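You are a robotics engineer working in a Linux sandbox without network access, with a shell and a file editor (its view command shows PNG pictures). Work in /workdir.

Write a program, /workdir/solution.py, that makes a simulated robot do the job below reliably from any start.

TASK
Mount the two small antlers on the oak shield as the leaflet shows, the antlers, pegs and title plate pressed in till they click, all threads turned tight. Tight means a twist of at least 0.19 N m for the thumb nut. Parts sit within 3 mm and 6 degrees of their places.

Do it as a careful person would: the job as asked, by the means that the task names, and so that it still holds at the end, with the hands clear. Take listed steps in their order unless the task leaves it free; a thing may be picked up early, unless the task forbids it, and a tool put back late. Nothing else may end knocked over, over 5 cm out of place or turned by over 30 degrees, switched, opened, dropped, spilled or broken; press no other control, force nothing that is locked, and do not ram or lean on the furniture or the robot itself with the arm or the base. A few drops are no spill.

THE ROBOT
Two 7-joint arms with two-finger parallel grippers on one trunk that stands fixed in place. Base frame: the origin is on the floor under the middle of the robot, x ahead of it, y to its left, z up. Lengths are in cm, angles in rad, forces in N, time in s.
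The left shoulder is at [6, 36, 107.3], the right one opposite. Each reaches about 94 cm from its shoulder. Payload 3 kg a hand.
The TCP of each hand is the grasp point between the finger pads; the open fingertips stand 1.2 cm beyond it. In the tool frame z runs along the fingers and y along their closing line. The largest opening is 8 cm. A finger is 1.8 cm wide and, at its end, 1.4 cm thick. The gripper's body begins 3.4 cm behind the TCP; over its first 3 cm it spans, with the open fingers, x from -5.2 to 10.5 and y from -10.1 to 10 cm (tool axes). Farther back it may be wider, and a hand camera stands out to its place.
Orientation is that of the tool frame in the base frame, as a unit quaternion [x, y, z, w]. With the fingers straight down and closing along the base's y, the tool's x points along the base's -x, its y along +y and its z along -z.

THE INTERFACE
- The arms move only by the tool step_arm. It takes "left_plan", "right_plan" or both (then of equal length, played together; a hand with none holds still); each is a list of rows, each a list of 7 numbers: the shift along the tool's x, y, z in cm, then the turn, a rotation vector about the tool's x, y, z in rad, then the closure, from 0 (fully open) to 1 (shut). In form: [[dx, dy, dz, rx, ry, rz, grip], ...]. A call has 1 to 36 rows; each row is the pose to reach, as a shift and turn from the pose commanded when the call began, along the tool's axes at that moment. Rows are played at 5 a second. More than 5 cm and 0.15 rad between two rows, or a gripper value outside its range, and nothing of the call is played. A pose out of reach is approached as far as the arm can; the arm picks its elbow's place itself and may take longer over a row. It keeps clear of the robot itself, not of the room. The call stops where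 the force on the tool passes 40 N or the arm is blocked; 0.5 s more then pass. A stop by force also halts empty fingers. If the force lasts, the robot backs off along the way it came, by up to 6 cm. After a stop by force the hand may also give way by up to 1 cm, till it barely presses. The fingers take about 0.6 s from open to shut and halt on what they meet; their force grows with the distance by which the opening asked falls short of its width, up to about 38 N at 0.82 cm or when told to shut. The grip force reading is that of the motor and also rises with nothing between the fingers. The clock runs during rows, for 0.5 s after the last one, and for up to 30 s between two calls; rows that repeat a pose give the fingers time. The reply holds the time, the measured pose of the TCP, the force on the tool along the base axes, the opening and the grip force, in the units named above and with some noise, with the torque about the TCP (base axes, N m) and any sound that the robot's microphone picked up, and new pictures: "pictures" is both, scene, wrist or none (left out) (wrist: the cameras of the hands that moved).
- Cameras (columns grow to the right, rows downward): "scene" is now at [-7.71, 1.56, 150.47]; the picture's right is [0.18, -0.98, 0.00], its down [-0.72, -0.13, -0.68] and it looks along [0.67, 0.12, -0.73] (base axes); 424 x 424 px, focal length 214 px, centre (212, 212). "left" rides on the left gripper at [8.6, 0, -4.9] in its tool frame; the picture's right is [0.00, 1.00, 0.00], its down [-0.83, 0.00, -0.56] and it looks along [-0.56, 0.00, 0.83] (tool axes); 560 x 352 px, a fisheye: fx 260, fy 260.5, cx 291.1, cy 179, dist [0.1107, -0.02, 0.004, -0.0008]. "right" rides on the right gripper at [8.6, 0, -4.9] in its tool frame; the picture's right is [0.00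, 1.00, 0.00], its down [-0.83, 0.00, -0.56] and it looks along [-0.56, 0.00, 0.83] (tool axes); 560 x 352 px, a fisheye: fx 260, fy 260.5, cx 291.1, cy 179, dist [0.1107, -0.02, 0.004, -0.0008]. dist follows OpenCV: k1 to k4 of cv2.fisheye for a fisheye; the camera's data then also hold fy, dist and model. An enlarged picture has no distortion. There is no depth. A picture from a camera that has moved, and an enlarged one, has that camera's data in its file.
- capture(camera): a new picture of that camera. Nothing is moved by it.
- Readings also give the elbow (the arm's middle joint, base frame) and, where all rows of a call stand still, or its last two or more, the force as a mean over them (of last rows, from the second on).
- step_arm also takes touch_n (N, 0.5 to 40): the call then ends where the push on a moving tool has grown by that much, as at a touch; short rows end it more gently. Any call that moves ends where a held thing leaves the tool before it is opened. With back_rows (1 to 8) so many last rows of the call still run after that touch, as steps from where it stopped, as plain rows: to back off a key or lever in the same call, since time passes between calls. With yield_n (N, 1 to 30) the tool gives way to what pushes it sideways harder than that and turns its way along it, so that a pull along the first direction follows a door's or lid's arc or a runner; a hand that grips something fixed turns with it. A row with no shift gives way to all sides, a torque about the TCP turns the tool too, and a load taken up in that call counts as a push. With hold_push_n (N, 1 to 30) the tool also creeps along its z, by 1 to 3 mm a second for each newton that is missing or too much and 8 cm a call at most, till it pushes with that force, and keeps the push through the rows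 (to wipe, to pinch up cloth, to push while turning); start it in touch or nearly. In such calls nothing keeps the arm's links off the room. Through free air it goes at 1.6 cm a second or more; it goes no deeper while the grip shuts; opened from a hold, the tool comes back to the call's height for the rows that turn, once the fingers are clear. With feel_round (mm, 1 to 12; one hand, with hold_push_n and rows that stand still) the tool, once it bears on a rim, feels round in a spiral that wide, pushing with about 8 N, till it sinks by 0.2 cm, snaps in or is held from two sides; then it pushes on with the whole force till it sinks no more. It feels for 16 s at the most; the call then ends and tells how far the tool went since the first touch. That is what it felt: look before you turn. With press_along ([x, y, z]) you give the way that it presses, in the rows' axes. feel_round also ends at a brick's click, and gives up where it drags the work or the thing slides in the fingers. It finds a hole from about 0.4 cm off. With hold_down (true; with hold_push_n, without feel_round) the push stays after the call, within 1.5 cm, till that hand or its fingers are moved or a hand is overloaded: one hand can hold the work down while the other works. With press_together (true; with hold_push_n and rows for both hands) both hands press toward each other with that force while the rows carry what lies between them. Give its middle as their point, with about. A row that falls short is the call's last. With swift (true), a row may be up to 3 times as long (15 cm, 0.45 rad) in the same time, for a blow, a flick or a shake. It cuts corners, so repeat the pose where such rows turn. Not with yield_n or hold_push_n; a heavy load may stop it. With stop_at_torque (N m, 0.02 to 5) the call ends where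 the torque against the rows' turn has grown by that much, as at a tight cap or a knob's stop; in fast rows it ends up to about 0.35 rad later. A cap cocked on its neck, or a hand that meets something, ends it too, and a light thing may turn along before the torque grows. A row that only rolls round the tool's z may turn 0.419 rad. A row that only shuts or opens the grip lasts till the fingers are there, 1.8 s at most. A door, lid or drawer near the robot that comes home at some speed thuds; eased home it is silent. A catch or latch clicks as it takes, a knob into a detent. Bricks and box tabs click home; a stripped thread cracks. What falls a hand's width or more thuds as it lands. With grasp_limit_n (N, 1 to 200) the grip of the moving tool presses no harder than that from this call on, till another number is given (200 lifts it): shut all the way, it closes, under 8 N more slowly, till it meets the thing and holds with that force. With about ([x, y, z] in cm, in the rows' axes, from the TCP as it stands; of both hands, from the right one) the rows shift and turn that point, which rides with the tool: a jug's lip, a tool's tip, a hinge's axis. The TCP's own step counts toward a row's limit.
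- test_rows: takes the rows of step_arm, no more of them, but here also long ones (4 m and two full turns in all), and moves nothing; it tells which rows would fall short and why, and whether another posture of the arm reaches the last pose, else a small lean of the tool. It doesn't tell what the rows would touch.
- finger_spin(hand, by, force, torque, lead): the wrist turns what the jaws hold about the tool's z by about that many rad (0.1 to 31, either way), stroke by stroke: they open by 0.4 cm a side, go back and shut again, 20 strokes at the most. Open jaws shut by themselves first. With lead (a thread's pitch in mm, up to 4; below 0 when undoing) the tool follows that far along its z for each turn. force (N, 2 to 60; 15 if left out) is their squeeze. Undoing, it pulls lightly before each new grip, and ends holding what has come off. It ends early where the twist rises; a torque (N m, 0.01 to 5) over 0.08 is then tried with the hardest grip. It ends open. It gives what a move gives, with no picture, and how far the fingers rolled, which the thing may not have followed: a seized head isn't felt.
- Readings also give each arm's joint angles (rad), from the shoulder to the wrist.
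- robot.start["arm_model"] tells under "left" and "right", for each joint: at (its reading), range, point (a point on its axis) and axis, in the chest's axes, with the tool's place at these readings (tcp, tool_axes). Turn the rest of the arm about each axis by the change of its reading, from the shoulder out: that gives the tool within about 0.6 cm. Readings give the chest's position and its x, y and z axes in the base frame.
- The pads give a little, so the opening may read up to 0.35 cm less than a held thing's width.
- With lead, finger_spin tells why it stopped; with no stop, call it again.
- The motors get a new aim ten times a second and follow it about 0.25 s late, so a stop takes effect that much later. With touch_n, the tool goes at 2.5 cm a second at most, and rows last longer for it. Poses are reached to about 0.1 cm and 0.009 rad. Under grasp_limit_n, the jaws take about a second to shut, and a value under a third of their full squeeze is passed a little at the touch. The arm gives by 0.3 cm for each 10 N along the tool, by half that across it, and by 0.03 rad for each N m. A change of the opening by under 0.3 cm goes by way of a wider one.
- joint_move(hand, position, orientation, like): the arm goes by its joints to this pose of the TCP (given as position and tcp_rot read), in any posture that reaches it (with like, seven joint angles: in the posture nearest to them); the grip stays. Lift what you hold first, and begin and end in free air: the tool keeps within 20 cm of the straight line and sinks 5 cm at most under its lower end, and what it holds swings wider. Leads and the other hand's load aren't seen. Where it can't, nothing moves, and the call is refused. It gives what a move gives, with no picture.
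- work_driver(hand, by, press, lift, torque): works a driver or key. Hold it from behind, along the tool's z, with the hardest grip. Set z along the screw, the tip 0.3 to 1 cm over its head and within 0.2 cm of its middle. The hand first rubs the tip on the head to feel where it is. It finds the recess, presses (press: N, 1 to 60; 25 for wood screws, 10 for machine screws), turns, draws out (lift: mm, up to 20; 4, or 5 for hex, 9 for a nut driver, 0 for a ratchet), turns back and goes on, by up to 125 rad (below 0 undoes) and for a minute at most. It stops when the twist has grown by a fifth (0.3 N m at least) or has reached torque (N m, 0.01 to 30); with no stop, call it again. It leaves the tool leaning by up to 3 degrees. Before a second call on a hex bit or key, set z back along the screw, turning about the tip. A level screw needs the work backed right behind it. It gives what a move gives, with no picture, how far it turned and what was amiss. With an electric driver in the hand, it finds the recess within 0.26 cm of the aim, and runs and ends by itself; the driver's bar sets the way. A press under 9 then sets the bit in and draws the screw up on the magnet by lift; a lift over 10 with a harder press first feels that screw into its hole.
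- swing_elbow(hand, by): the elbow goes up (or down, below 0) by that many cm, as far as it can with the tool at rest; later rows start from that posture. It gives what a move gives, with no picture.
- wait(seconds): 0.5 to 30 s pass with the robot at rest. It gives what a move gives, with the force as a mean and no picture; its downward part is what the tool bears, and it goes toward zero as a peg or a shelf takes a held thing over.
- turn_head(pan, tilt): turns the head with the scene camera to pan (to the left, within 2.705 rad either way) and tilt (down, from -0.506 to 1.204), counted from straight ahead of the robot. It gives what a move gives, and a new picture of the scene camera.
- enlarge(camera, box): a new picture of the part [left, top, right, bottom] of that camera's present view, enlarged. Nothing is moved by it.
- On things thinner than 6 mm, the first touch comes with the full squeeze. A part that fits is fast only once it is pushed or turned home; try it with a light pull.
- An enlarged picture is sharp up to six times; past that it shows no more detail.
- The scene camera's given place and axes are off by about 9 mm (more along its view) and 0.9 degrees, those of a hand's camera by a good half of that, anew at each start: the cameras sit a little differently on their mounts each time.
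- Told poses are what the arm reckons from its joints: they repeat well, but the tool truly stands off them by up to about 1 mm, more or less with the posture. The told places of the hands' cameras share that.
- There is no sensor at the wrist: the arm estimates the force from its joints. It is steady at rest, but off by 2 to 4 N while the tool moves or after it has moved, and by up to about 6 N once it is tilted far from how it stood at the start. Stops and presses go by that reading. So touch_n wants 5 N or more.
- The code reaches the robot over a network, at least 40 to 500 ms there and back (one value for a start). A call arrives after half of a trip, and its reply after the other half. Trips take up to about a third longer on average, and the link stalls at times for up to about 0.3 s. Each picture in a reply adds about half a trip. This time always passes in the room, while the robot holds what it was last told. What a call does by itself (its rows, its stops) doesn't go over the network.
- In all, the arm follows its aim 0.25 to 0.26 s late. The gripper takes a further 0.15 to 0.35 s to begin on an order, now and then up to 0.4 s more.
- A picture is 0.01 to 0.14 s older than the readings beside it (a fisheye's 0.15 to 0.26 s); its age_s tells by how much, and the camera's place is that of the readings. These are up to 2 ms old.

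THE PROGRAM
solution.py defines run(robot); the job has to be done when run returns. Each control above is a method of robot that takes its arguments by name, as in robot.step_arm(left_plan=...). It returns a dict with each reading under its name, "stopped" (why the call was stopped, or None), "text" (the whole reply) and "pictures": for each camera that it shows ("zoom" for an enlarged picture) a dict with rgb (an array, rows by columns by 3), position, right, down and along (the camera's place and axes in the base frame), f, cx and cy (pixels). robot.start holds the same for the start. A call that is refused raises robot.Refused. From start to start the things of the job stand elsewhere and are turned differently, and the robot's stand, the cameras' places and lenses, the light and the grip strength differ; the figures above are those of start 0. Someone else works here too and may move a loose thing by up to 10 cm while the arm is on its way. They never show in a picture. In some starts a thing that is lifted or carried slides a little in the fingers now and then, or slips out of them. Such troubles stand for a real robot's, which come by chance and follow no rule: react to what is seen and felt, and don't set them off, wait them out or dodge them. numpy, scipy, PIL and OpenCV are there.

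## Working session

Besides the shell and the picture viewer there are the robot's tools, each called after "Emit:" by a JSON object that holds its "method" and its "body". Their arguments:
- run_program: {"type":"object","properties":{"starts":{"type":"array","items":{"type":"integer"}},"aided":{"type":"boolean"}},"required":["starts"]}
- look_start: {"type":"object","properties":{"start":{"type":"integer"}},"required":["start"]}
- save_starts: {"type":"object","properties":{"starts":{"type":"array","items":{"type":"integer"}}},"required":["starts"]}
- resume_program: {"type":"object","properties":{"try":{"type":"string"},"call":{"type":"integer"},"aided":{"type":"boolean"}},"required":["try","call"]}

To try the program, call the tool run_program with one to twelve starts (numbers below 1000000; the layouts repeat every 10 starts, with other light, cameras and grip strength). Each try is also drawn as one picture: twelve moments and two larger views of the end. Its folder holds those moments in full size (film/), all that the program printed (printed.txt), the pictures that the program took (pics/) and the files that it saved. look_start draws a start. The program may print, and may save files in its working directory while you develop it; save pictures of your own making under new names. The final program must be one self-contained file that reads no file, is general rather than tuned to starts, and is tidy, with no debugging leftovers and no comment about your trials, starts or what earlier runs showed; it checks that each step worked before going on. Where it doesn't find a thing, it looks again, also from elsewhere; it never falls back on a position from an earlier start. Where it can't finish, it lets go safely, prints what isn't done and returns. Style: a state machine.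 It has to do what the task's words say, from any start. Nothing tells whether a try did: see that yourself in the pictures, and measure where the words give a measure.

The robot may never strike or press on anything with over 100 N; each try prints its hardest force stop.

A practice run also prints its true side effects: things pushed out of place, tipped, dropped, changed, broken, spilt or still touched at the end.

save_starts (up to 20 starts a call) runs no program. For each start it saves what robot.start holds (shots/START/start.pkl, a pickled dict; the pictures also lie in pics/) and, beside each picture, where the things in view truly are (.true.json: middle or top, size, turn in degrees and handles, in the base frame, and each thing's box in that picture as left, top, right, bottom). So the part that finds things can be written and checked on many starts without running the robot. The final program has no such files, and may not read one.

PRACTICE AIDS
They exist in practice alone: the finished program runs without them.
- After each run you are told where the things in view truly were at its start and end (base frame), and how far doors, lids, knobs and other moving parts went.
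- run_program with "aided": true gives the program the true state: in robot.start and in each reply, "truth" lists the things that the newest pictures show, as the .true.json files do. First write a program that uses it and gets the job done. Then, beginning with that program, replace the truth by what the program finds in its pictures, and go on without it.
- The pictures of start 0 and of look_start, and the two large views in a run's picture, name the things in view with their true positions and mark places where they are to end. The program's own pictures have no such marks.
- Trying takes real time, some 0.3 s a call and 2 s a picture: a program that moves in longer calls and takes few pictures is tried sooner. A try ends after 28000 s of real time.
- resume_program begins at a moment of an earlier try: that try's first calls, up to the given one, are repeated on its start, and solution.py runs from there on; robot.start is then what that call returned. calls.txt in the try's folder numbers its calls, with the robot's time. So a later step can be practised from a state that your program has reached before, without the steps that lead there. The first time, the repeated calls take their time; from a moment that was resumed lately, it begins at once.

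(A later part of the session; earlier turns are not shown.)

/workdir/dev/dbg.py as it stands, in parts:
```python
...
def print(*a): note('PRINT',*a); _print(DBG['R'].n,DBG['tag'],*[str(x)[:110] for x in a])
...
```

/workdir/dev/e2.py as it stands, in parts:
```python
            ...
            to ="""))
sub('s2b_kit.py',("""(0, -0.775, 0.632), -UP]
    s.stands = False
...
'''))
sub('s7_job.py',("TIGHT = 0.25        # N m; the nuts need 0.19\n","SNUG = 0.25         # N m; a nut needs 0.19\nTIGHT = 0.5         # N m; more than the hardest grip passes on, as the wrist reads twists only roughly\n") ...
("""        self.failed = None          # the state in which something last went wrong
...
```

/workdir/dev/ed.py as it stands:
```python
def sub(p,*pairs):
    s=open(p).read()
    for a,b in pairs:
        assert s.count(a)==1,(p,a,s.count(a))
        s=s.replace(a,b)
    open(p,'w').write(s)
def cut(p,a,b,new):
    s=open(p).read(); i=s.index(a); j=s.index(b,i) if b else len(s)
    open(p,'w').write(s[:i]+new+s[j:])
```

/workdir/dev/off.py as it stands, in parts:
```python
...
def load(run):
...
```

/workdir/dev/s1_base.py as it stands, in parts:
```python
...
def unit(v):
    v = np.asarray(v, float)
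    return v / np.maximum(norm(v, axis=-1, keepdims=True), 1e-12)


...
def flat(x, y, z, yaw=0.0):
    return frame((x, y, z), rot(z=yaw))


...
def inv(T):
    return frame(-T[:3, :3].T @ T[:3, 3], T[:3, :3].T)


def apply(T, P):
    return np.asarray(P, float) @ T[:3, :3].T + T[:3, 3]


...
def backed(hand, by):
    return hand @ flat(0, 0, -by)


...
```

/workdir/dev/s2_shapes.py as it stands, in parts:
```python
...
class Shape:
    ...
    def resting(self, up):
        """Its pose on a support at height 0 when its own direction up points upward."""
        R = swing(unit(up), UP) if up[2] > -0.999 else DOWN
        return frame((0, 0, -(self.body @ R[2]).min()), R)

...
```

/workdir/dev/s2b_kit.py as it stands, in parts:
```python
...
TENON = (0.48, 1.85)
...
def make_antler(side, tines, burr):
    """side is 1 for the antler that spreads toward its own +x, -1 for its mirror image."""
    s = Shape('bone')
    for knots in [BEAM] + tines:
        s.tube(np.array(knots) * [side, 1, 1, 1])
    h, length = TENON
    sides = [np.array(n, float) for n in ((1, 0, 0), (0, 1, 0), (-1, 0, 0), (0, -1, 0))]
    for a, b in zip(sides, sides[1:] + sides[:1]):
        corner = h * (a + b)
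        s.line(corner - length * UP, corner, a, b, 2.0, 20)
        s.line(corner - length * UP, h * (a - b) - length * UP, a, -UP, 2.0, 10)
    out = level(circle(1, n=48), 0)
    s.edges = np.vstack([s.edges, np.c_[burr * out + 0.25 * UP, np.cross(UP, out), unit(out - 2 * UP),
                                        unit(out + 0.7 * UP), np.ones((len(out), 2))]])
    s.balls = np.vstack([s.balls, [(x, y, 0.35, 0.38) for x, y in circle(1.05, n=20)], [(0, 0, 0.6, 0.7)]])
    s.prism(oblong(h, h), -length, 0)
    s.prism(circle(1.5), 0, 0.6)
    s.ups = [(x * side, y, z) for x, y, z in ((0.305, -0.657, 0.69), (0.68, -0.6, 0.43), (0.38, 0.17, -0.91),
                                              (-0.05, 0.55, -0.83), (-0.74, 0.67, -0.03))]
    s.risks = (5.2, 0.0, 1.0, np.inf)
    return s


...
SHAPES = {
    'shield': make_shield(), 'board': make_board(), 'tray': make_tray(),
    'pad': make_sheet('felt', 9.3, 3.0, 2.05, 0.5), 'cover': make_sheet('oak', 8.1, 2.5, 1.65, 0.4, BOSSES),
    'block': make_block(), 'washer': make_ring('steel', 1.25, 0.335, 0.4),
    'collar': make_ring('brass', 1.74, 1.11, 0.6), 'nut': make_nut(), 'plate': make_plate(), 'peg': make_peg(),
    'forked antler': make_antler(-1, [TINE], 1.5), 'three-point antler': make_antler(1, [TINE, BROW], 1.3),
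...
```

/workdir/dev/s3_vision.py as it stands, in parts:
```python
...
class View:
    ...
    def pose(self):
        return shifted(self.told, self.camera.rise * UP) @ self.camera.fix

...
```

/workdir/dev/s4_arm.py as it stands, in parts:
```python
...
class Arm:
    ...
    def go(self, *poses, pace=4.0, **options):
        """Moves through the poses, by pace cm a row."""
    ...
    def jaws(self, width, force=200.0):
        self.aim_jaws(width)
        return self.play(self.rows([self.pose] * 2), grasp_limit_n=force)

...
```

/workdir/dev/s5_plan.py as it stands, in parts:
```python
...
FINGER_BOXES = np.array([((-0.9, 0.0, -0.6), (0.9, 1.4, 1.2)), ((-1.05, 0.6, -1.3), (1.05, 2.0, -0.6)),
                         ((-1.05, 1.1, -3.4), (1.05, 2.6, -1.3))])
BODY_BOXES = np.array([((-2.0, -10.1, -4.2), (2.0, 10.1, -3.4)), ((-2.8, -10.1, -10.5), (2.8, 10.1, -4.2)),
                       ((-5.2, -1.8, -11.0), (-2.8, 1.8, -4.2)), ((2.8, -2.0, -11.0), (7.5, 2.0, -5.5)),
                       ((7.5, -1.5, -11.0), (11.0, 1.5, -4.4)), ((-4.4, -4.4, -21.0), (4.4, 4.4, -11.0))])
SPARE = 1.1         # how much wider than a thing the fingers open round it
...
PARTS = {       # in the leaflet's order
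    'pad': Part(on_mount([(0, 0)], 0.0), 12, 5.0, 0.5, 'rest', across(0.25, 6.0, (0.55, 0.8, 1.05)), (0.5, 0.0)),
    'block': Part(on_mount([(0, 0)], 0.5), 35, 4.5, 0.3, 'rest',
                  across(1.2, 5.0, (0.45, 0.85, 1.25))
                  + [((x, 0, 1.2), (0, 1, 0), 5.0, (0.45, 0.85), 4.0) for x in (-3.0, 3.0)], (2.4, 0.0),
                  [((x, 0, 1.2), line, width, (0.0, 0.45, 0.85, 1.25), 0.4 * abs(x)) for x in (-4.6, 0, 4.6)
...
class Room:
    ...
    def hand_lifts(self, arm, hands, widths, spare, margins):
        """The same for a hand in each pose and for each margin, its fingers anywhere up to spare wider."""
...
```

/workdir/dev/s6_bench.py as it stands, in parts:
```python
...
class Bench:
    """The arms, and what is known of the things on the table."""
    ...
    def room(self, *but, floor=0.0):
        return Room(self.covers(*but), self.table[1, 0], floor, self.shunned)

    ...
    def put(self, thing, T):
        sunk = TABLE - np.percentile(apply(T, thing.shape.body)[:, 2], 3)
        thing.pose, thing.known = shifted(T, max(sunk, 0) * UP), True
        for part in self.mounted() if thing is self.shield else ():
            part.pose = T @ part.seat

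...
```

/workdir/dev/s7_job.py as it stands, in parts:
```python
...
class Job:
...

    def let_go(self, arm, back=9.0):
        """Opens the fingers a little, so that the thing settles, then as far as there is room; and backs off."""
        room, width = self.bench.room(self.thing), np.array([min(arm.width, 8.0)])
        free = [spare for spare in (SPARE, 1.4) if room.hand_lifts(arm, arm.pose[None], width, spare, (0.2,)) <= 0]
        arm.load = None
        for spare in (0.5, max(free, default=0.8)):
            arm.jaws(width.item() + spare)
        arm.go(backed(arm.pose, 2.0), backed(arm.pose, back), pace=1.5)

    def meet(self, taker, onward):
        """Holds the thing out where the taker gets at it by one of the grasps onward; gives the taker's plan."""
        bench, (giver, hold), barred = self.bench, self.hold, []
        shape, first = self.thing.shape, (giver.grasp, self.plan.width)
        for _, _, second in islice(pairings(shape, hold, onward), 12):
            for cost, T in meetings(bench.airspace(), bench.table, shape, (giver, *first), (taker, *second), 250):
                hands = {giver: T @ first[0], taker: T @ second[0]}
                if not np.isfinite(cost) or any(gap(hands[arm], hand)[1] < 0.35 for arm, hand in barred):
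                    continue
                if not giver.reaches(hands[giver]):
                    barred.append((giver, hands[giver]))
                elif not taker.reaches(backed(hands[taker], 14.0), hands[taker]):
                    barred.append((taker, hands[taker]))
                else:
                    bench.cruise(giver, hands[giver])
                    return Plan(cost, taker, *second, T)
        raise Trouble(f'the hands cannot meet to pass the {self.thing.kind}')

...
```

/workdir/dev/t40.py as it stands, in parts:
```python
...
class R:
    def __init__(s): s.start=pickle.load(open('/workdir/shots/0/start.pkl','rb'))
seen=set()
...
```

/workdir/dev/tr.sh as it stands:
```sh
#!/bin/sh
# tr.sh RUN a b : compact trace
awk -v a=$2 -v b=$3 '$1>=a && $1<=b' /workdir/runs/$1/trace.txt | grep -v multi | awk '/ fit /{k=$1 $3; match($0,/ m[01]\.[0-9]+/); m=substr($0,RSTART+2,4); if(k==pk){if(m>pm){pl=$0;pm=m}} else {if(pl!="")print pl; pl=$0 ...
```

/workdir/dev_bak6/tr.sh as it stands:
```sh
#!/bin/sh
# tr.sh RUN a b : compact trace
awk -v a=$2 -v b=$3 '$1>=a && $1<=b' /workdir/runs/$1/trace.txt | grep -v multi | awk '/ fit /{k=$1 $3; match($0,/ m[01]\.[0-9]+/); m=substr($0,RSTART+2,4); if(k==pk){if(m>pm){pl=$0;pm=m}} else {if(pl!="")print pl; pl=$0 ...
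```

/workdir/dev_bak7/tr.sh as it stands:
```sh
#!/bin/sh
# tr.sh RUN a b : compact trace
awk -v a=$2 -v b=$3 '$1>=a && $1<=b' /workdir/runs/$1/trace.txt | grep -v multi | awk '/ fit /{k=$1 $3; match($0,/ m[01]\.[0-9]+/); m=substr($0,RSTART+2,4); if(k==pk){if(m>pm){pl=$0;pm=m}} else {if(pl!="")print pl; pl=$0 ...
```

```bash
cd /workdir; dev/tr.sh 047_start72 404 414 170; dev/tr.sh 047_start74 416 425 170; cat > solution.py <<'E'
import numpy as np, cv2
from scipy.spatial.transform import Rotation
def run(robot):
    ims=[]
    def shot(r,tag):
        print(tag,r['left_position'],r['left_width'],r['left_contact_force'],r['left_ft_torque'],[l for l in r['text'].split('\n') if 'heard' in l or 'stopped' in l])
        a=robot.capture(camera='left')['pictures']['left']['rgb']
        s=robot.capture(camera='scene')['pictures']['scene']
        d=np.array(P)-s['position']; u=s['cx']+s['f']*(d@s['right'])/(d@s['along']); v=s['cy']+s['f']*(d@s['down'])/(d@s['along'])
        z=robot.enlarge(camera='scene',box=[int(u-30),int(v-30),int(u+30),int(v+30)])['pictures']['zoom']['rgb']
        im=np.hstack([a,cv2.resize(z,(352,352))]); cv2.putText(im,tag,(4,16),0,.6,(255,255,0),1); ims.append(im)
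    r=robot.wait(seconds=0.5); P=r['left_position']; w=r['left_width']; shot(r,'held')
    g=1-(w+0.8)/8
    r=robot.step_arm(left_plan=[[0,0,0,0,0,0,g]]*5,grasp_limit_n=200); shot(r,'open')
    for k in range(6):
        r=robot.step_arm(left_plan=[[0,0,-0.6,0,0,0,g]]*4); shot(r,f'back {0.6*(k+1):.1f}')
    cv2.imwrite('m.png',np.vstack([np.hstack(ims[i:i+2]) for i in range(0,8,2)])[...,::-1])
E
```

```text
 404 l {'touch_n': 6} [78.54 21.46 85.53] w 2.16 F [-1. 0.5 1.2] r4 TOUCH
 406 l {'touch_n': 5} [77.84 22.05 85.78] w 2.16 F [0.8 0.8 1.8] r7 TOUCH
 407 l {'hold_push_n': 5.0} [78.51 21.37 85. ] w 2.14 F [ 3.6 -3.3 1.5] 
 408 l {'touch_n': 6} [78.56 21.34 83.75] w 2.14 F [ 3. -1.5 2.5] 
 409 fit 3pt m0.79 s0.52 d [-0.06 -0.12 0.13] [-0.3 -1.4 -1.7] 
 409 fit shield m0.74 s0.36 d [ 0.03 -0.03 -0.01] [-0. 0.1 0.1] err [-0.04 0. -0.01] tilt 0.1/0
 409 == three-.push_home 1
 410 l {'hold_push_n': 10} [78.65 21.29 83.56] w 2.14 F [ 2.8 -1.5 9.3] heard: snap
 410 == three-.release 1 t 1077.9
 411 l {'grasp_limit_n': 200.0} [78.65 21.34 83.75] w 2.58 F [-0.6 1.3 4.1] 
 412 l {'grasp_limit_n': 200.0} [78.65 21.4 83.84] w 2.87 F [-2.1 1.1 2.6] 
 413 l {} [76.01 14.83 88.67] w 2.93 F [0.5 0.5 0.3] heard: pop
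 413 == three-.check 1 t 1084.6
 414 fit shield m0.74 s1.00 d [-0.18 -0.3 -0.01] [-0.1 -0. -1.9] err [-0.03 0.1 -0.01] tilt 0.1/0
 414 fit 3pt m0.84 s0.48 d [-0.05 -0.29 -1.04] [ 2.5 0.1 -1.2] 
 416 l {'touch_n': 6} [71.07 17.44 84.77] w 2.28 F [-1.7 5.7 1.9] r2 TOUCH
 417 fit 3pt m0.76 s0.35 d [-0.49 0.3 0.05] [ 0.1 0.7 -6.3] 
 417 fit shield m0.81 s0.41 d [-0.19 -0.04 -0.01] [ 0.1 -0. 0.8] err [-0.23 -0.02 -0.01] tilt 0.1/0
 417 == three-.push_home 1
 418 l {'hold_push_n': 10} [71.05 17.45 83.68] w 2.28 F [-3.3 6.8 3.7] 
 419 l {'hold_push_n': 16} [71.07 17.43 83.42] w 2.28 F [-7.9 6.6 14.9] 
 420 l {'hold_push_n': 16} [71.07 17.43 83.41] w 2.24 F [-8.1 4.9 16.1] 
 421 l {'hold_push_n': 24} [71.09 17.42 83.39] w 2.24 F [-9.5 5.9 23.2] 
 422 l {'hold_push_n': 30} [71.11 17.41 83.33] w 2.24 F [-11.2 4.9 29.3] 
 422 PRINT push_home: the 3pt does not click
 422 == three-.recover 2 t 1275.9
 422 == three-.go_on 2 t 1275.9
 423 fit 3pt m0.83 s0.32 d [-0.54 0.31 0.06] [ 0.2 0.7 -6.4] 
 423 plan left 4.8 w 2.12 at [72.03 17.65 79.89] G [0.98 0.49 3.38] [-0.56 0.32 -0.76] spot None 3.5 s
 423 == three-.insert 2
 424 l {} [70.83 17.35 85.02] w 2.28 F [-0.4 4.9 2.9] heard: pop
```

Emit:
{"method": "resume_program", "body": {"try": "047_start72", "call": 410, "aided": true}}

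```text
start 72: the program ran to its end; ended at 1095 s after 32 calls; force stops 0; side effects: mount three is still touched; picture: runs/049_start72/film.png
truly, at the start (base frame, cm): oak shield middle [71.6, 24.2, 77.5], turned -85.0 degrees; backing pad middle [62.4, 57.0, 75.8], turned -94.0 degrees; walnut block middle [79.4, 61.0, 75.7], turned 90.0 degrees; leather cover middle [71.4, 56.5, 75.8], turned -94.0 degrees; thick washer middle [62.7, 5.4, 76.5], turned -179.0 degrees; thick washer middle [62.7, -0.4, 76.5], turned -179.0 degrees; brass collar middle [62.8, -7.1, 76.6], turned -179.0 degrees; brass collar middle [62.9, -13.9, 76.6], turned -179.0 degrees; thumb nut middle [54.8, 28.0, 74.8], turned -35.0 degrees; thumb nut middle [56.3, 6.1, 74.8], turned -26.0 degrees; forked antler middle [91.3, 53.3, 74.9], turned -172.0 degrees; three-point antler middle [87.3, -5.3, 74.8], turned -8.0 degrees; title plate middle [74.0, -12.3, 74.8], turned 111.0 degrees; hanging peg middle [56.3, -2.8, 76.9], turned -50.0 degrees; hanging peg middle [90.2, 9.6, 76.9], turned 150.0 degrees; hanging peg middle [74.7, 3.2, 76.9], turned 133.0 degrees
truly, at the end (base frame, cm): oak shield middle [71.5, 23.6, 77.5], turned -88.0 degrees; backing pad middle [77.0, 23.7, 76.2], turned -88.0 degrees; walnut block middle [77.0, 23.8, 78.2], turned -87.0 degrees; leather cover middle [77.1, 23.8, 79.1], turned -88.0 degrees; thick washer middle [76.8, 30.1, 79.5], turned -160.0 degrees; thick washer middle [77.3, 17.7, 79.5], turned -129.0 degrees; brass collar middle [77.1, 21.6, 79.6], turned -168.0 degrees; brass collar middle [76.9, 26.1, 79.6], turned -138.0 degrees; thumb nut middle [76.8, 30.0, 80.5], turned -52.0 degrees; thumb nut middle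 [77.3, 17.6, 80.5], turned -29.0 degrees; forked antler middle [83.0, 29.6, 83.3], turned -87.0 degrees; three-point antler middle [83.4, 18.3, 83.3], turned -90.0 degrees; title plate middle [70.7, 23.6, 75.7], turned -88.0 degrees; hanging peg middle [67.4, 17.2, 77.7], turned -23.0 degrees; hanging peg middle [63.6, 23.4, 77.7], turned -167.0 degrees; hanging peg middle [66.9, 29.6, 77.6], turned 159.0 degrees
held [78.65, 21.28, 83.56] 2.14 [3.1, -2.1, 8.9] [-0.17, 0.33, -0.12] []
open [78.64, 21.39, 83.81] 2.86 [-4.3, 0.9, 6.5] [-0.1, -0.03, -0.14] []
back 0.6 [78.58, 21.4, 83.79] 2.87 [6.9, 5.1, 6.6] [-0.18, -0.07, 0.18] []
back 1.2 [78.31, 21.02, 83.93] 2.88 [5.3, 6.4, 3.1] [-0.06, 0.21, 0.11] []
back 1.8 [78.01, 20.06, 84.22] 2.98 [2.4, -1.4, -0.8] [-0.11, 0.34, 0.1] []
back 2.4 [77.81, 19.71, 84.51] 3.0 [0.3, -2.7, -3.5] [0.02, 0.25, -0.01] []
back 3.0 [77.72, 19.24, 84.87] 3.0 [1.4, -1.8, -2.3] [-0.16, 0.39, -0.01] []
back 3.6 [77.53, 18.77, 85.31] 2.95 [-0.7, -2.5, 1.6] [-0.1, 0.16, -0.03] []
```

View /workdir/runs/049_start72/m.png

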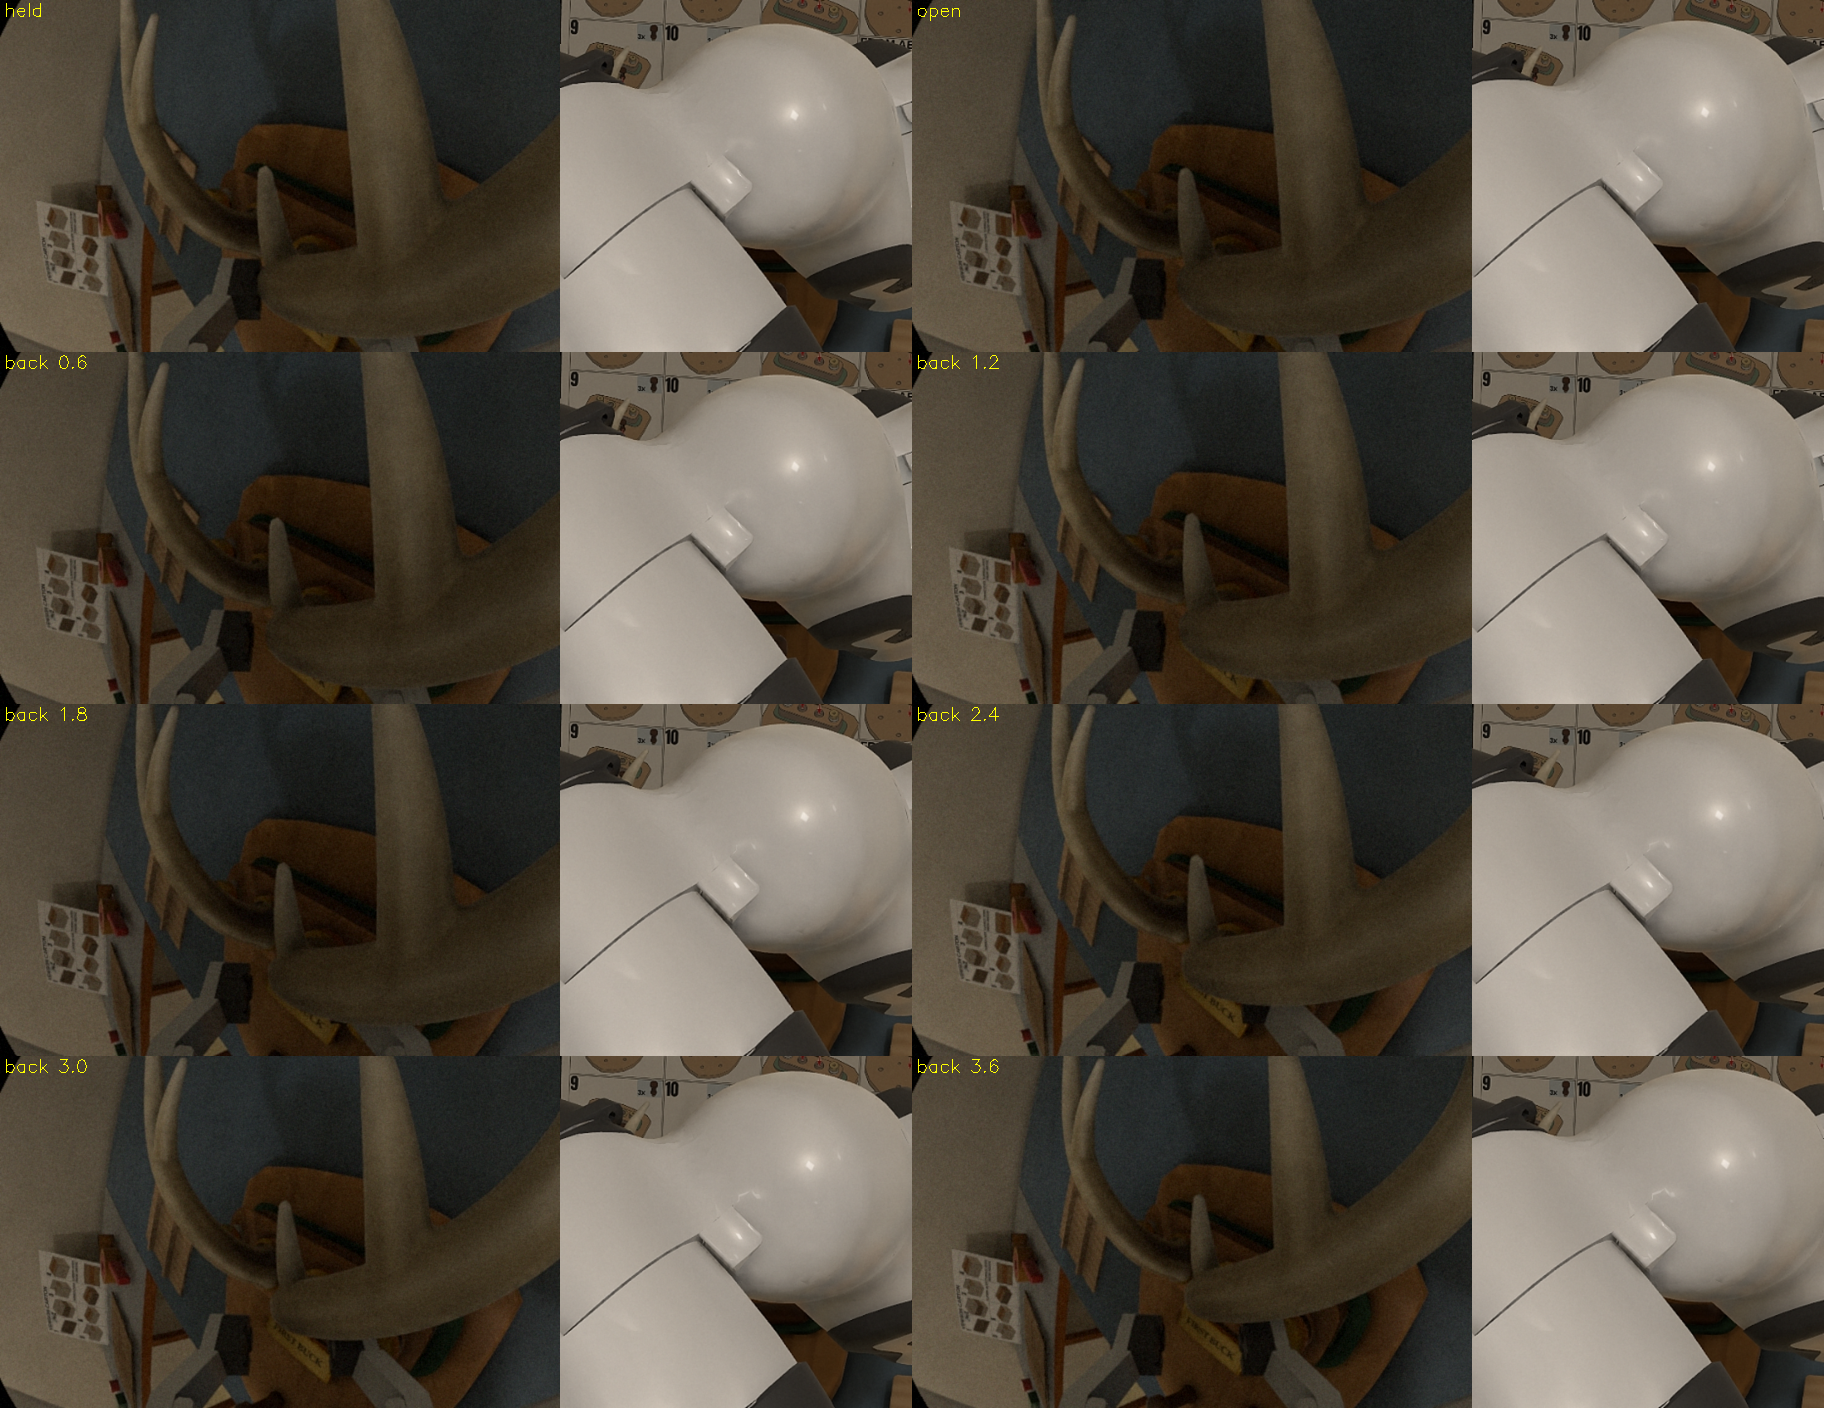

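```bash
cd /workdir/dev; cat > t42.py <<'E'
from off import *
cases=pickle.load(open('/tmp/rel.pkl','rb'))
def dist(points, boxes):
    return norm(np.maximum(np.maximum(boxes[:, :1] - points, points - boxes[:, 1:]), 0), axis=2).min(0)
def clear(pts,w):
    f=np.c_[pts[:,0],np.abs(pts[:,1])-w/2,pts[:,2]]
    return min(dist(f,FINGER_BOXES).min(),dist(pts,BODY_BOXES).min()-0.4)
for run,n,kind,hand,H,w,sh,pop,s in cases:
    if kind[0]=='f' and run!='047_start70': continue
    A=sh@PARTS[kind].seats[0]; own=apply(inv(H)@A,SHAPES[kind].body)
    oth=np.vstack([apply(inv(H)@sh@se,SHAPES[k].body) for k,p,kn,se,le in s['things'] if se is not None]+[apply(inv(H)@sh,SHAPES['shield'].body)])
    print(run,n,kind[:5],hand,w,'POP' if pop else '')
    k=np.argmin(dist(np.c_[own[:,0],np.abs(own[:,1])-w/2,own[:,2]+1],FINGER_BOXES)); print('  nearest at back 1',own[k].round(2))
    res=[]
    for ww in (2.9,3.3,3.7,4.1):
        for a in (-0.9,-0.6,-0.3,0,0.3,0.6):
          for b in (-0.3,0,0.3):
            d=unit(np.array([a,b,-1.0])); P=np.vstack([own,oth])
            c=np.array([clear(P-t*d,ww) for t in (0,0.5,1,1.5,2,3,4.5,6,9)])
            res.append((np.log(np.minimum(c,1.2)+0.05).sum()-0.5*abs(a)-0.5*abs(b),ww,a,b,c))
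    for r in sorted(res,key=lambda r:-r[0])[:2]+[r for r in res if r[1:4]==(2.9,0,0)]: print('   %.1f'%r[0],*r[1:4],r[4].round(2))
E
python3 t42.py
```

```text
047_start70 387 forke left 3.56 
  nearest at back 1 [-1.05  1.07 -0.44]
   -1.8 4.1 0 0 [0.04 0.53 0.99 0.99 1.05 1.6  2.64 3.97 6.81]
   -1.9 4.1 0.3 0 [0.04 0.51 0.98 1.05 1.14 1.62 2.74 4.07 6.9 ]
   -3.4 2.9 0 0 [0.22 0.39 0.41 0.41 0.54 1.1  2.37 3.81 6.7 ]
047_start70 510 three left 2.83 
  nearest at back 1 [ 0.76  1.05 -0.96]
   -8.3 2.9 0 0 [0.05 0.07 0.07 0.19 0.4  0.76 1.57 2.74 5.42]
   -8.6 2.9 0.3 0 [0.05 0.17 0.26 0.25 0.17 0.33 0.76 1.76 4.17]
   -8.3 2.9 0 0 [0.05 0.07 0.07 0.19 0.4  0.76 1.57 2.74 5.42]
047_start71 499 three left 3.56 
  nearest at back 1 [-1.37  1.49 -0.88]
   -0.9 4.1 0.3 0 [0.19 0.66 0.94 0.97 1.07 1.43 2.43 3.63 6.41]
   -1.1 4.1 0.6 0 [0.19 0.61 0.92 1.02 1.07 1.43 2.61 3.81 6.13]
   -4.1 2.9 0 0 [0.31 0.31 0.36 0.43 0.43 0.68 1.66 2.83 5.5 ]
047_start72 410 three left 2.87 POP
  nearest at back 1 [ 0.81  1.24 -0.62]
   -6.3 2.9 -0.3 0 [0.14 0.11 0.12 0.29 0.54 0.96 1.83 3.15 5.96]
   -6.9 2.9 0.3 0.3 [0.14 0.14 0.19 0.26 0.37 0.58 1.17 1.99 4.03]
   -7.0 2.9 0 0 [0.14 0.14 0.16 0.21 0.28 0.67 1.7  2.93 5.53]
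047_start72 770 three left 3.51 
  nearest at back 1 [-1.29  1.54 -0.97]
   -0.4 4.1 0.3 0 [0.39 0.72 0.84 0.96 1.03 1.44 2.61 3.87 6.61]
   -0.4 4.1 0.6 0 [0.39 0.81 0.86 0.96 0.98 1.5  2.71 4.01 6.42]
   -5.0 2.9 0 0 [0.21 0.23 0.26 0.36 0.39 0.82 1.88 3.1  5.8 ]
047_start73 452 three left 2.94 
  nearest at back 1 [ 0.92  1.29 -0.78]
   -6.8 2.9 -0.3 0 [0.12 0.11 0.11 0.25 0.5  0.83 1.64 2.94 5.75]
   -7.7 2.9 0.3 0.3 [0.12 0.12 0.19 0.21 0.24 0.55 1.17 1.97 4.01]
   -8.0 2.9 0 0 [0.12 0.12 0.12 0.16 0.16 0.7  1.67 2.86 5.48]
047_start74 455 three left 2.75 
  nearest at back 1 [0.68 1.1  0.05]
   -7.3 3.3 0.3 0 [0.   0.   0.27 0.49 0.72 1.18 2.37 3.65 6.4 ]
   -7.5 2.9 0 0 [0.   0.   0.19 0.46 0.69 1.3  2.5  3.89 6.72]
   -7.5 2.9 0 0 [0.   0.   0.19 0.46 0.69 1.3  2.5  3.89 6.72]
048_start75 440 three right 2.78 
  nearest at back 1 [-0.72 -1.11  0.11]
   -7.0 3.3 -0.3 0 [0.   0.   0.31 0.56 0.71 1.24 2.07 3.22 5.83]
   -7.5 3.3 -0.6 0 [0.   0.02 0.3  0.45 0.7  0.85 1.95 3.1  5.63]
   -9.2 2.9 0 0 [0.   0.   0.14 0.44 0.44 0.46 1.14 2.18 4.77]
048_start76 562 three left 2.98 
  nearest at back 1 [-0.07  1.13  0.19]
   -2.9 4.1 0.3 0 [0.   0.43 0.91 0.98 1.08 1.32 2.26 3.51 6.25]
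   -3.3 4.1 0.6 0 [0.   0.38 0.81 0.96 1.04 1.38 2.29 3.41 5.72]
   -5.4 2.9 0 0 [0.08 0.3  0.32 0.37 0.44 0.62 1.46 2.69 5.36]
048_start77 392 three right 2.88 
  nearest at back 1 [0.89 1.25 0.29]
   -3.0 3.3 0 0 [0.16 0.4  0.41 0.51 0.78 1.45 2.72 4.14 7.04]
   -3.2 3.3 0 0.3 [0.16 0.45 0.59 0.49 0.55 1.07 2.28 3.68 6.53]
   -4.6 2.9 0 0 [0.19 0.2  0.22 0.33 0.66 1.32 2.65 4.09 7.  ]
048_start78 476 three left 2.82 POP
  nearest at back 1 [-0.86 -1.11 -0.58]
   -6.6 2.9 0.3 0 [0.07 0.07 0.14 0.33 0.65 1.   1.93 3.25 6.06]
   -6.9 2.9 0 0 [0.07 0.07 0.18 0.34 0.41 0.8  1.77 2.99 5.59]
   -6.9 2.9 0 0 [0.07 0.07 0.18 0.34 0.41 0.8  1.77 2.99 5.59]
048_start78 516 three left 3.58 
  nearest at back 1 [-1.43  1.55 -0.69]
   -0.8 4.1 0.3 0 [0.22 0.7  0.91 0.95 1.04 1.49 2.58 3.83 6.62]
   -1.0 4.1 0.6 0 [0.22 0.65 0.88 0.98 1.04 1.45 2.39 3.52 5.84]
   -4.1 2.9 0 0 [0.26 0.26 0.31 0.43 0.48 0.89 1.89 3.2  5.94]
048_start79 512 three left 2.98 
  nearest at back 1 [-1.01 -1.09 -0.86]
   -3.0 3.3 0.3 0 [0.08 0.45 0.61 0.66 0.75 1.37 2.37 3.72 6.56]
   -3.0 4.1 0 0 [0.   0.39 0.86 0.97 0.97 1.28 2.07 3.2  5.87]
   -4.7 2.9 0 0 [0.08 0.38 0.38 0.38 0.38 0.99 1.77 3.07 5.82]/workdir/dev/t42.py:20: RuntimeWarning: invalid value encountered in log
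  res.append((np.log(np.minimum(c,1.2)+0.05).sum()-0.5*abs(a)-0.5*abs(b),ww,a,b,c))
```

```bash
cd /workdir/dev; python3 - <<'E'
from ed import *
cut('s7_job.py',"    def let_go(self, arm, back=9.0):","    def meet(self",'''    def let_go(self, arm, back=9.0):
        """Opens the fingers a little, so that the thing settles, then as far as there is room; and backs off.

        With room on one side only, the hand steps to that side, lest a finger catch on the thing.
        """
        def lift(spare, aside=0.0):
            return room.hand_lifts(arm, (arm.pose @ flat(0, aside, 0))[None], np.array([width]), spare, (0.2,)).item()

        room, width, arm.load = self.bench.room(self.thing), min(arm.width, 8.0), None
        spare = max((spare for spare in (SPARE, 1.4) if lift(spare) <= 0), default=0.8)
        aside = min((-0.25, 0.25), key=lambda aside: lift(1.3, aside))
        arm.jaws(width + 0.5)
        arm.jaws(width + spare)
        if spare < SPARE and width < 6.7 and lift(1.3, aside) < max(lift(spare), 0) + 0.05:
            arm.go(arm.pose @ flat(0, aside, 0))
            arm.jaws(width + 1.3)
        arm.go(backed(arm.pose, 2.0), pace=0.5)
        arm.go(backed(arm.pose, back - 2.0), pace=1.5)

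''')
sub('s2b_kit.py',("s.risks = (5.2, 0.0, 1.0, np.inf)","s.risks = (3.0, 0.0, 1.0, np.inf)"))
E
cat ed.py; grep -n "def let_go" -A22 s7_job.py; cat > t43.py <<'E'
from off import *
cases=pickle.load(open('/tmp/rel.pkl','rb'))
class R:
    def __init__(s): s.start=pickle.load(open('/workdir/shots/0/start.pkl','rb'))
def dist(points, boxes):
    return norm(np.maximum(np.maximum(boxes[:, :1] - points, points - boxes[:, 1:]), 0), axis=2).min(0)
def clear(pts,w):
    f=np.c_[pts[:,0],np.abs(pts[:,1])-w/2,pts[:,2]]
    return dist(f,FINGER_BOXES).min()
for run,n,kind,hand,H,w,sh,pop,s in cases:
    if w>3.1: continue
    b=Bench(R()); b.table=s['table']
    for th,(k,p,kn,se,le) in zip(b.things,s['things']): th.pose,th.known,th.seat,th.legible=p,kn,se,le
    b.put(b.shield,sh); th=[t for t in b.things if t.kind==kind][0]; room=b.room(th); arm=b.arms[hand=='right']
    lift=lambda spare,aside=0: room.hand_lifts(arm,(H@flat(0,aside,0))[None],np.array([2.14]),spare,(0.2,)).item()
    A=sh@PARTS[kind].seats[0]; own=apply(inv(H)@A,SHAPES[kind].body)
    print(run,n,hand,'POP' if pop else '',np.round([lift(.8),lift(1.1),lift(1.4),lift(1.3,-.25),lift(1.3,.25)],2))
    for ww,y in ((2.94,0),(3.44,-.25),(3.44,.25)):
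        oth={k+str(i):apply(inv(H)@sh@se,SHAPES[k].body) for i,(k,p,kn,se,le) in enumerate(s['things']) if se is not None}
        o={k:min(clear(P-[0,y,-t],ww) for t in (0,.5,1,1.5,2)) for k,P in oth.items()}; k=min(o,key=o.get)
        print('    ',ww,y,'own',np.round([clear(own-[0,y,-t],ww) for t in (0,.5,1,1.5,2)],2),k,round(o[k],2))
E
python3 t43.py
```

```text
def sub(p,*pairs):
    s=open(p).read()
    for a,b in pairs:
        assert s.count(a)==1,(p,a,s.count(a))
        s=s.replace(a,b)
    open(p,'w').write(s)
def cut(p,a,b,new):
    s=open(p).read(); i=s.index(a); j=s.index(b,i) if b else len(s)
    open(p,'w').write(s[:i]+new+s[j:])
267:    def let_go(self, arm, back=9.0):
268-        """Opens the fingers a little, so that the thing settles, then as far as there is room; and backs off.
269-
270-        With room on one side only, the hand steps to that side, lest a finger catch on the thing.
271-        """
272-        def lift(spare, aside=0.0):
273-            return room.hand_lifts(arm, (arm.pose @ flat(0, aside, 0))[None], np.array([width]), spare, (0.2,)).item()
274-
275-        room, width, arm.load = self.bench.room(self.thing), min(arm.width, 8.0), None
276-        spare = max((spare for spare in (SPARE, 1.4) if lift(spare) <= 0), default=0.8)
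277-        aside = min((-0.25, 0.25), key=lambda aside: lift(1.3, aside))
278-        arm.jaws(width + 0.5)
279-        arm.jaws(width + spare)
280-        if spare < SPARE and width < 6.7 and lift(1.3, aside) < max(lift(spare), 0) + 0.05:
281-            arm.go(arm.pose @ flat(0, aside, 0))
282-            arm.jaws(width + 1.3)
283-        arm.go(backed(arm.pose, 2.0), pace=0.5)
284-        arm.go(backed(arm.pose, back - 2.0), pace=1.5)
285-
286-    def meet(self, taker, onward):
287-        """Holds the thing out where the taker gets at it by one of the grasps onward; gives the taker's plan."""
288-        bench, (giver, hold), barred = self.bench, self.hold, []
289-        shape, first = self.thing.shape, (giver.grasp, self.plan.width)
047_start70 510 left  [0.19 0.29 0.4  0.19 0.61]
     2.94 0 own [0.39 0.42 0.42 0.42 0.42] nut12 0.03
     3.44 -0.25 own [0.39 0.42 0.42 0.42 0.42] nut12 0.03
     3.44 0.25 own [0.43 0.43 0.44 0.45 0.54] nut12 0.0
047_start72 410 left POP [-0.05  0.05  0.15 -0.05  0.29]
     2.94 0 own [0.23 0.23 0.23 0.23 0.29] nut12 0.12
     3.44 -0.25 own [0.23 0.23 0.23 0.23 0.29] nut12 0.12
     3.44 0.25 own [0.56 0.56 0.56 0.69 0.75] nut12 0.0
047_start73 452 left  [-0.    0.09  0.28 -0.    0.41]
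     2.94 0 own [0.26 0.18 0.18 0.18 0.18] nut12 0.1
     3.44 -0.25 own [0.26 0.18 0.18 0.18 0.18] nut12 0.1
     3.44 0.25 own [0.56 0.56 0.58 0.68 0.68] nut12 0.0
047_start74 455 left  [0.05 0.13 0.22 0.05 0.88]
     2.94 0 own [0.3  0.3  0.37 0.51 0.71] nut12 0.0
     3.44 -0.25 own [0.3  0.3  0.37 0.51 0.71] nut12 0.0
     3.44 0.25 own [0.46 0.46 0.46 0.69 0.79] nut12 0.0
048_start75 440 right  [0.02 0.1  0.74 0.85 0.02]
     2.94 0 own [0.27 0.27 0.36 0.55 0.69] nut12 0.0
     3.44 -0.25 own [0.46 0.46 0.47 0.69 0.82] nut12 0.0
     3.44 0.25 own [0.27 0.27 0.36 0.55 0.69] nut12 0.0
048_start76 562 left  [-0.02  0.    0.05  0.05 -0.02]
     2.94 0 own [0.32 0.32 0.34 0.39 0.46] nut12 0.08
     3.44 -0.25 own [0.32 0.32 0.34 0.39 0.52] nut12 0.0
     3.44 0.25 own [0.48 0.46 0.46 0.46 0.46] nut12 0.08
048_start77 392 right  [0.06 0.1  0.15 0.21 0.06]
     2.94 0 own [0.22 0.22 0.23 0.35 0.67] nut12 0.19
     3.44 -0.25 own [0.22 0.22 0.23 0.35 0.67] nut12 0.0
     3.44 0.25 own [0.56 0.56 0.63 0.74 0.9 ] nut12 0.19
048_start78 476 left POP [-0.01  0.1   0.2   0.34 -0.01]
     2.94 0 own [0.36 0.36 0.36 0.36 0.43] nut11 0.05
     3.44 -0.25 own [0.48 0.48 0.5  0.58 0.79] nut11 0.0
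     3.44 0.25 own [0.36 0.36 0.36 0.36 0.43] nut11 0.05
048_start79 512 left  [0.01 0.04 0.07 0.11 0.01]
     2.94 0 own [0.4 0.4 0.4 0.4 0.4] nut11 0.08
     3.44 -0.25 own [0.4  0.4  0.43 0.53 0.59] nut11 0.0
     3.44 0.25 own [0.44 0.4  0.4  0.4  0.4 ] nut11 0.08
```

```bash
cd /workdir/dev; python3 - <<'E'
from ed import *
cut('s7_job.py',"    def let_go(self, arm, back=9.0):","    def meet(self",'''    def let_go(self, arm, back=9.0):
        """Opens the fingers a little, so that the thing settles, then as far as there is room; and backs off."""
        room, width = self.bench.room(self.thing), np.array([min(arm.width, 8.0)])
        free = [spare for spare in (SPARE, 1.4) if room.hand_lifts(arm, arm.pose[None], width, spare, (0.2,)) <= 0]
        arm.load = None
        for spare in (0.5, max(free, default=0.8)):
            arm.jaws(width.item() + spare)
        arm.go(backed(arm.pose, 2.0), pace=0.5)
        arm.go(backed(arm.pose, back - 2.0), pace=1.5)

''')
E
cat mk.py; ls x*; cat x10*; python3 - <<'E'
from off import *
for kind in ('three-point antler','forked antler'):
    s=SHAPES[kind]
    # centre of mass from the tubes
    r=s.rings; w=r[:,6]**2*np.r_[np.minimum(norm(np.diff(r[:,:3],axis=0),axis=1),1.0),0.3]*np.pi
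    pts=np.vstack([r[:,:3],[0,0,-1],[0,0,.3]]); w=np.r_[w,(2*TENON[0])**2*TENON[1],np.pi*1.45**2*.55]
    c=(pts*w[:,None]).sum(0)/w.sum(); print(kind,c,w.sum())
    for up in s.ups:
        T=s.resting(up); b=apply(T,s.body); cc=apply(T,c); low=b[b[:,2]<0.12]
        print(np.round(up,2),'com',cc.round(2),'low',np.unique((low[:,:2]-cc[:2]).round(0),axis=0).tolist())
    a,b=unit(np.array(s.ups[0])),unit(np.array(s.ups[1]))
    print([round(float(apply(s.resting(unit(a+t*(b-a))),c)[2]),3) for t in np.arange(-.6,1.5,.1)])
E
```

```text
"""mk.py [final | resume RUN N] [stop KIND]"""
import sys,glob,pickle,ast
a=sys.argv[1:]
src=''.join(open(f).read() for f in sorted(glob.glob('/workdir/dev/s[1-8]*_*.py')))
if 'final' not in a:
    res=None
    if 'resume' in a:
        i=a.index('resume'); S=pickle.load(open(f'/workdir/runs/{a[i+1]}/snap.pkl','rb')); n=int(a[i+2]); s=S[n]; s['n']=n; res=pickle.dumps(s)
    src+=f"\nRESUME={res!r}\nSTOP_AT={a[a.index('stop')+1] if 'stop' in a else None!r}\n"+open('/workdir/dev/dbg.py').read()
    src+=f"ONLY={a[a.index('only')+1].split(',') if 'only' in a else None!r}\n"
    if 'extra' in a: src+=open('/workdir/dev/'+a[a.index('extra')+1]).read()
ast.parse(src); open('/workdir/solution.py','w').write(src)
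x1.py
x10.py
x11.py
x2.py
x3.py
x4.py
x5.py
x6.py
x7.py
x8.py
x9.py
xlib.py
TR=[(0.22,3.1),(0.22,1.57),(0.22,4.7),(0.22,0),(0.22,3.9),(0.22,2.4),(0.3,3.1),(0.3,5.5),(0.3,1.0),(0.3,4.4)]
def insert(self):
  try:
    arm,part,thing=self.arm,self.part,self.thing
    view=self.carry(shifted(self.seating(0.0)[0],(part.entry+1.0)*UP))
    for F,a in TR:
        seat,lift=self.line_up(view,0); d=F*np.array([np.cos(a),np.sin(a),0]); arm.settle(shifted(arm.pose,d)); g0=arm.grasp
        r=arm.go(shifted(arm.pose,-1.0*UP),pace=0.25,touch_n=6); h0=self.height(); t=r['time']
        if h0>1.5: self.edge_in()
        h1=self.height(); view=self.eye_load()
        _print(F,a,'h',round(h0,2),round(h1,2),round(self.height(),2),'astray',round(self.astray(thing,self.seat),2),'pivot',round(np.degrees(gap(g0,arm.grasp)[1]),1),arm.clicked)
        if arm.clicked: break
        view=self.lift_off()
  except Trouble as e: _print(e)
  return None
Job.insert=insert
three-point antler [2.99  3.577 4.264] 53.595243769521694
[ 0.3  -0.66  0.69] com [1.95 5.82 3.24] low [[-2.0, -7.0]]
[ 0.68 -0.6   0.43] com [0.15 6.08 3.12] low [[-1.0, -6.0], [-0.0, -5.0], [0.0, 6.0], [1.0, -7.0]]
[ 0.38  0.17 -0.91] com [-5.93 -0.41  1.73] low [[-5.0, 2.0], [-5.0, 3.0], [-5.0, 4.0], [-0.0, -1.0], [1.0, -1.0], [1.0, 1.0], [1.0, 2.0], [1.0, 3.0], [2.0, -1.0]]
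[-0.05  0.55 -0.83] com [ 3.75 -4.78  1.86] low [[-2.0, 1.0], [-1.0, 0.0], [-1.0, 1.0], [0.0, -0.0], [-0.0, 1.0], [1.0, 0.0], [2.0, -1.0]]
[-0.74  0.67 -0.03] com [6.29 0.59 1.64] low [[-6.0, -1.0], [1.0, -0.0], [3.0, 1.0]]
[3.023, 3.069, 3.112, 3.151, 3.186, 3.216, 3.241, 3.26, 3.272, 3.278, 3.276, 3.267, 3.251, 3.228, 3.198, 3.161, 3.119, 3.106, 3.107, 3.107, 3.111]
forked antler [-3.047  3.567  4.251] 52.24163640439479
[-0.3  -0.66  0.69] com [-2.01  5.81  3.26] low [[2.0, -7.0]]
[-0.68 -0.6   0.43] com [-0.2   6.08  3.16] low [[-1.0, -7.0], [0.0, 6.0], [1.0, -6.0]]
[-0.38  0.17 -0.91] com [ 5.95 -0.46  1.76] low [[-2.0, -0.0], [-1.0, -1.0], [0.0, -1.0], [5.0, 2.0], [5.0, 3.0], [5.0, 4.0]]
[ 0.05  0.55 -0.83] com [-3.8  -4.76  1.87] low [[-1.0, -1.0], [-1.0, 0.0], [-0.0, -0.0], [0.0, 1.0], [1.0, 0.0], [1.0, 1.0], [2.0, 1.0]]
[ 0.74  0.67 -0.03] com [-6.3   0.62  1.59] low [[-3.0, 1.0], [-1.0, -0.0], [6.0, -1.0]]
[3.023, 3.071, 3.117, 3.158, 3.196, 3.229, 3.256, 3.278, 3.293, 3.301, 3.302, 3.295, 3.281, 3.261, 3.233, 3.198, 3.158, 3.148, 3.15, 3.154, 3.159]
```

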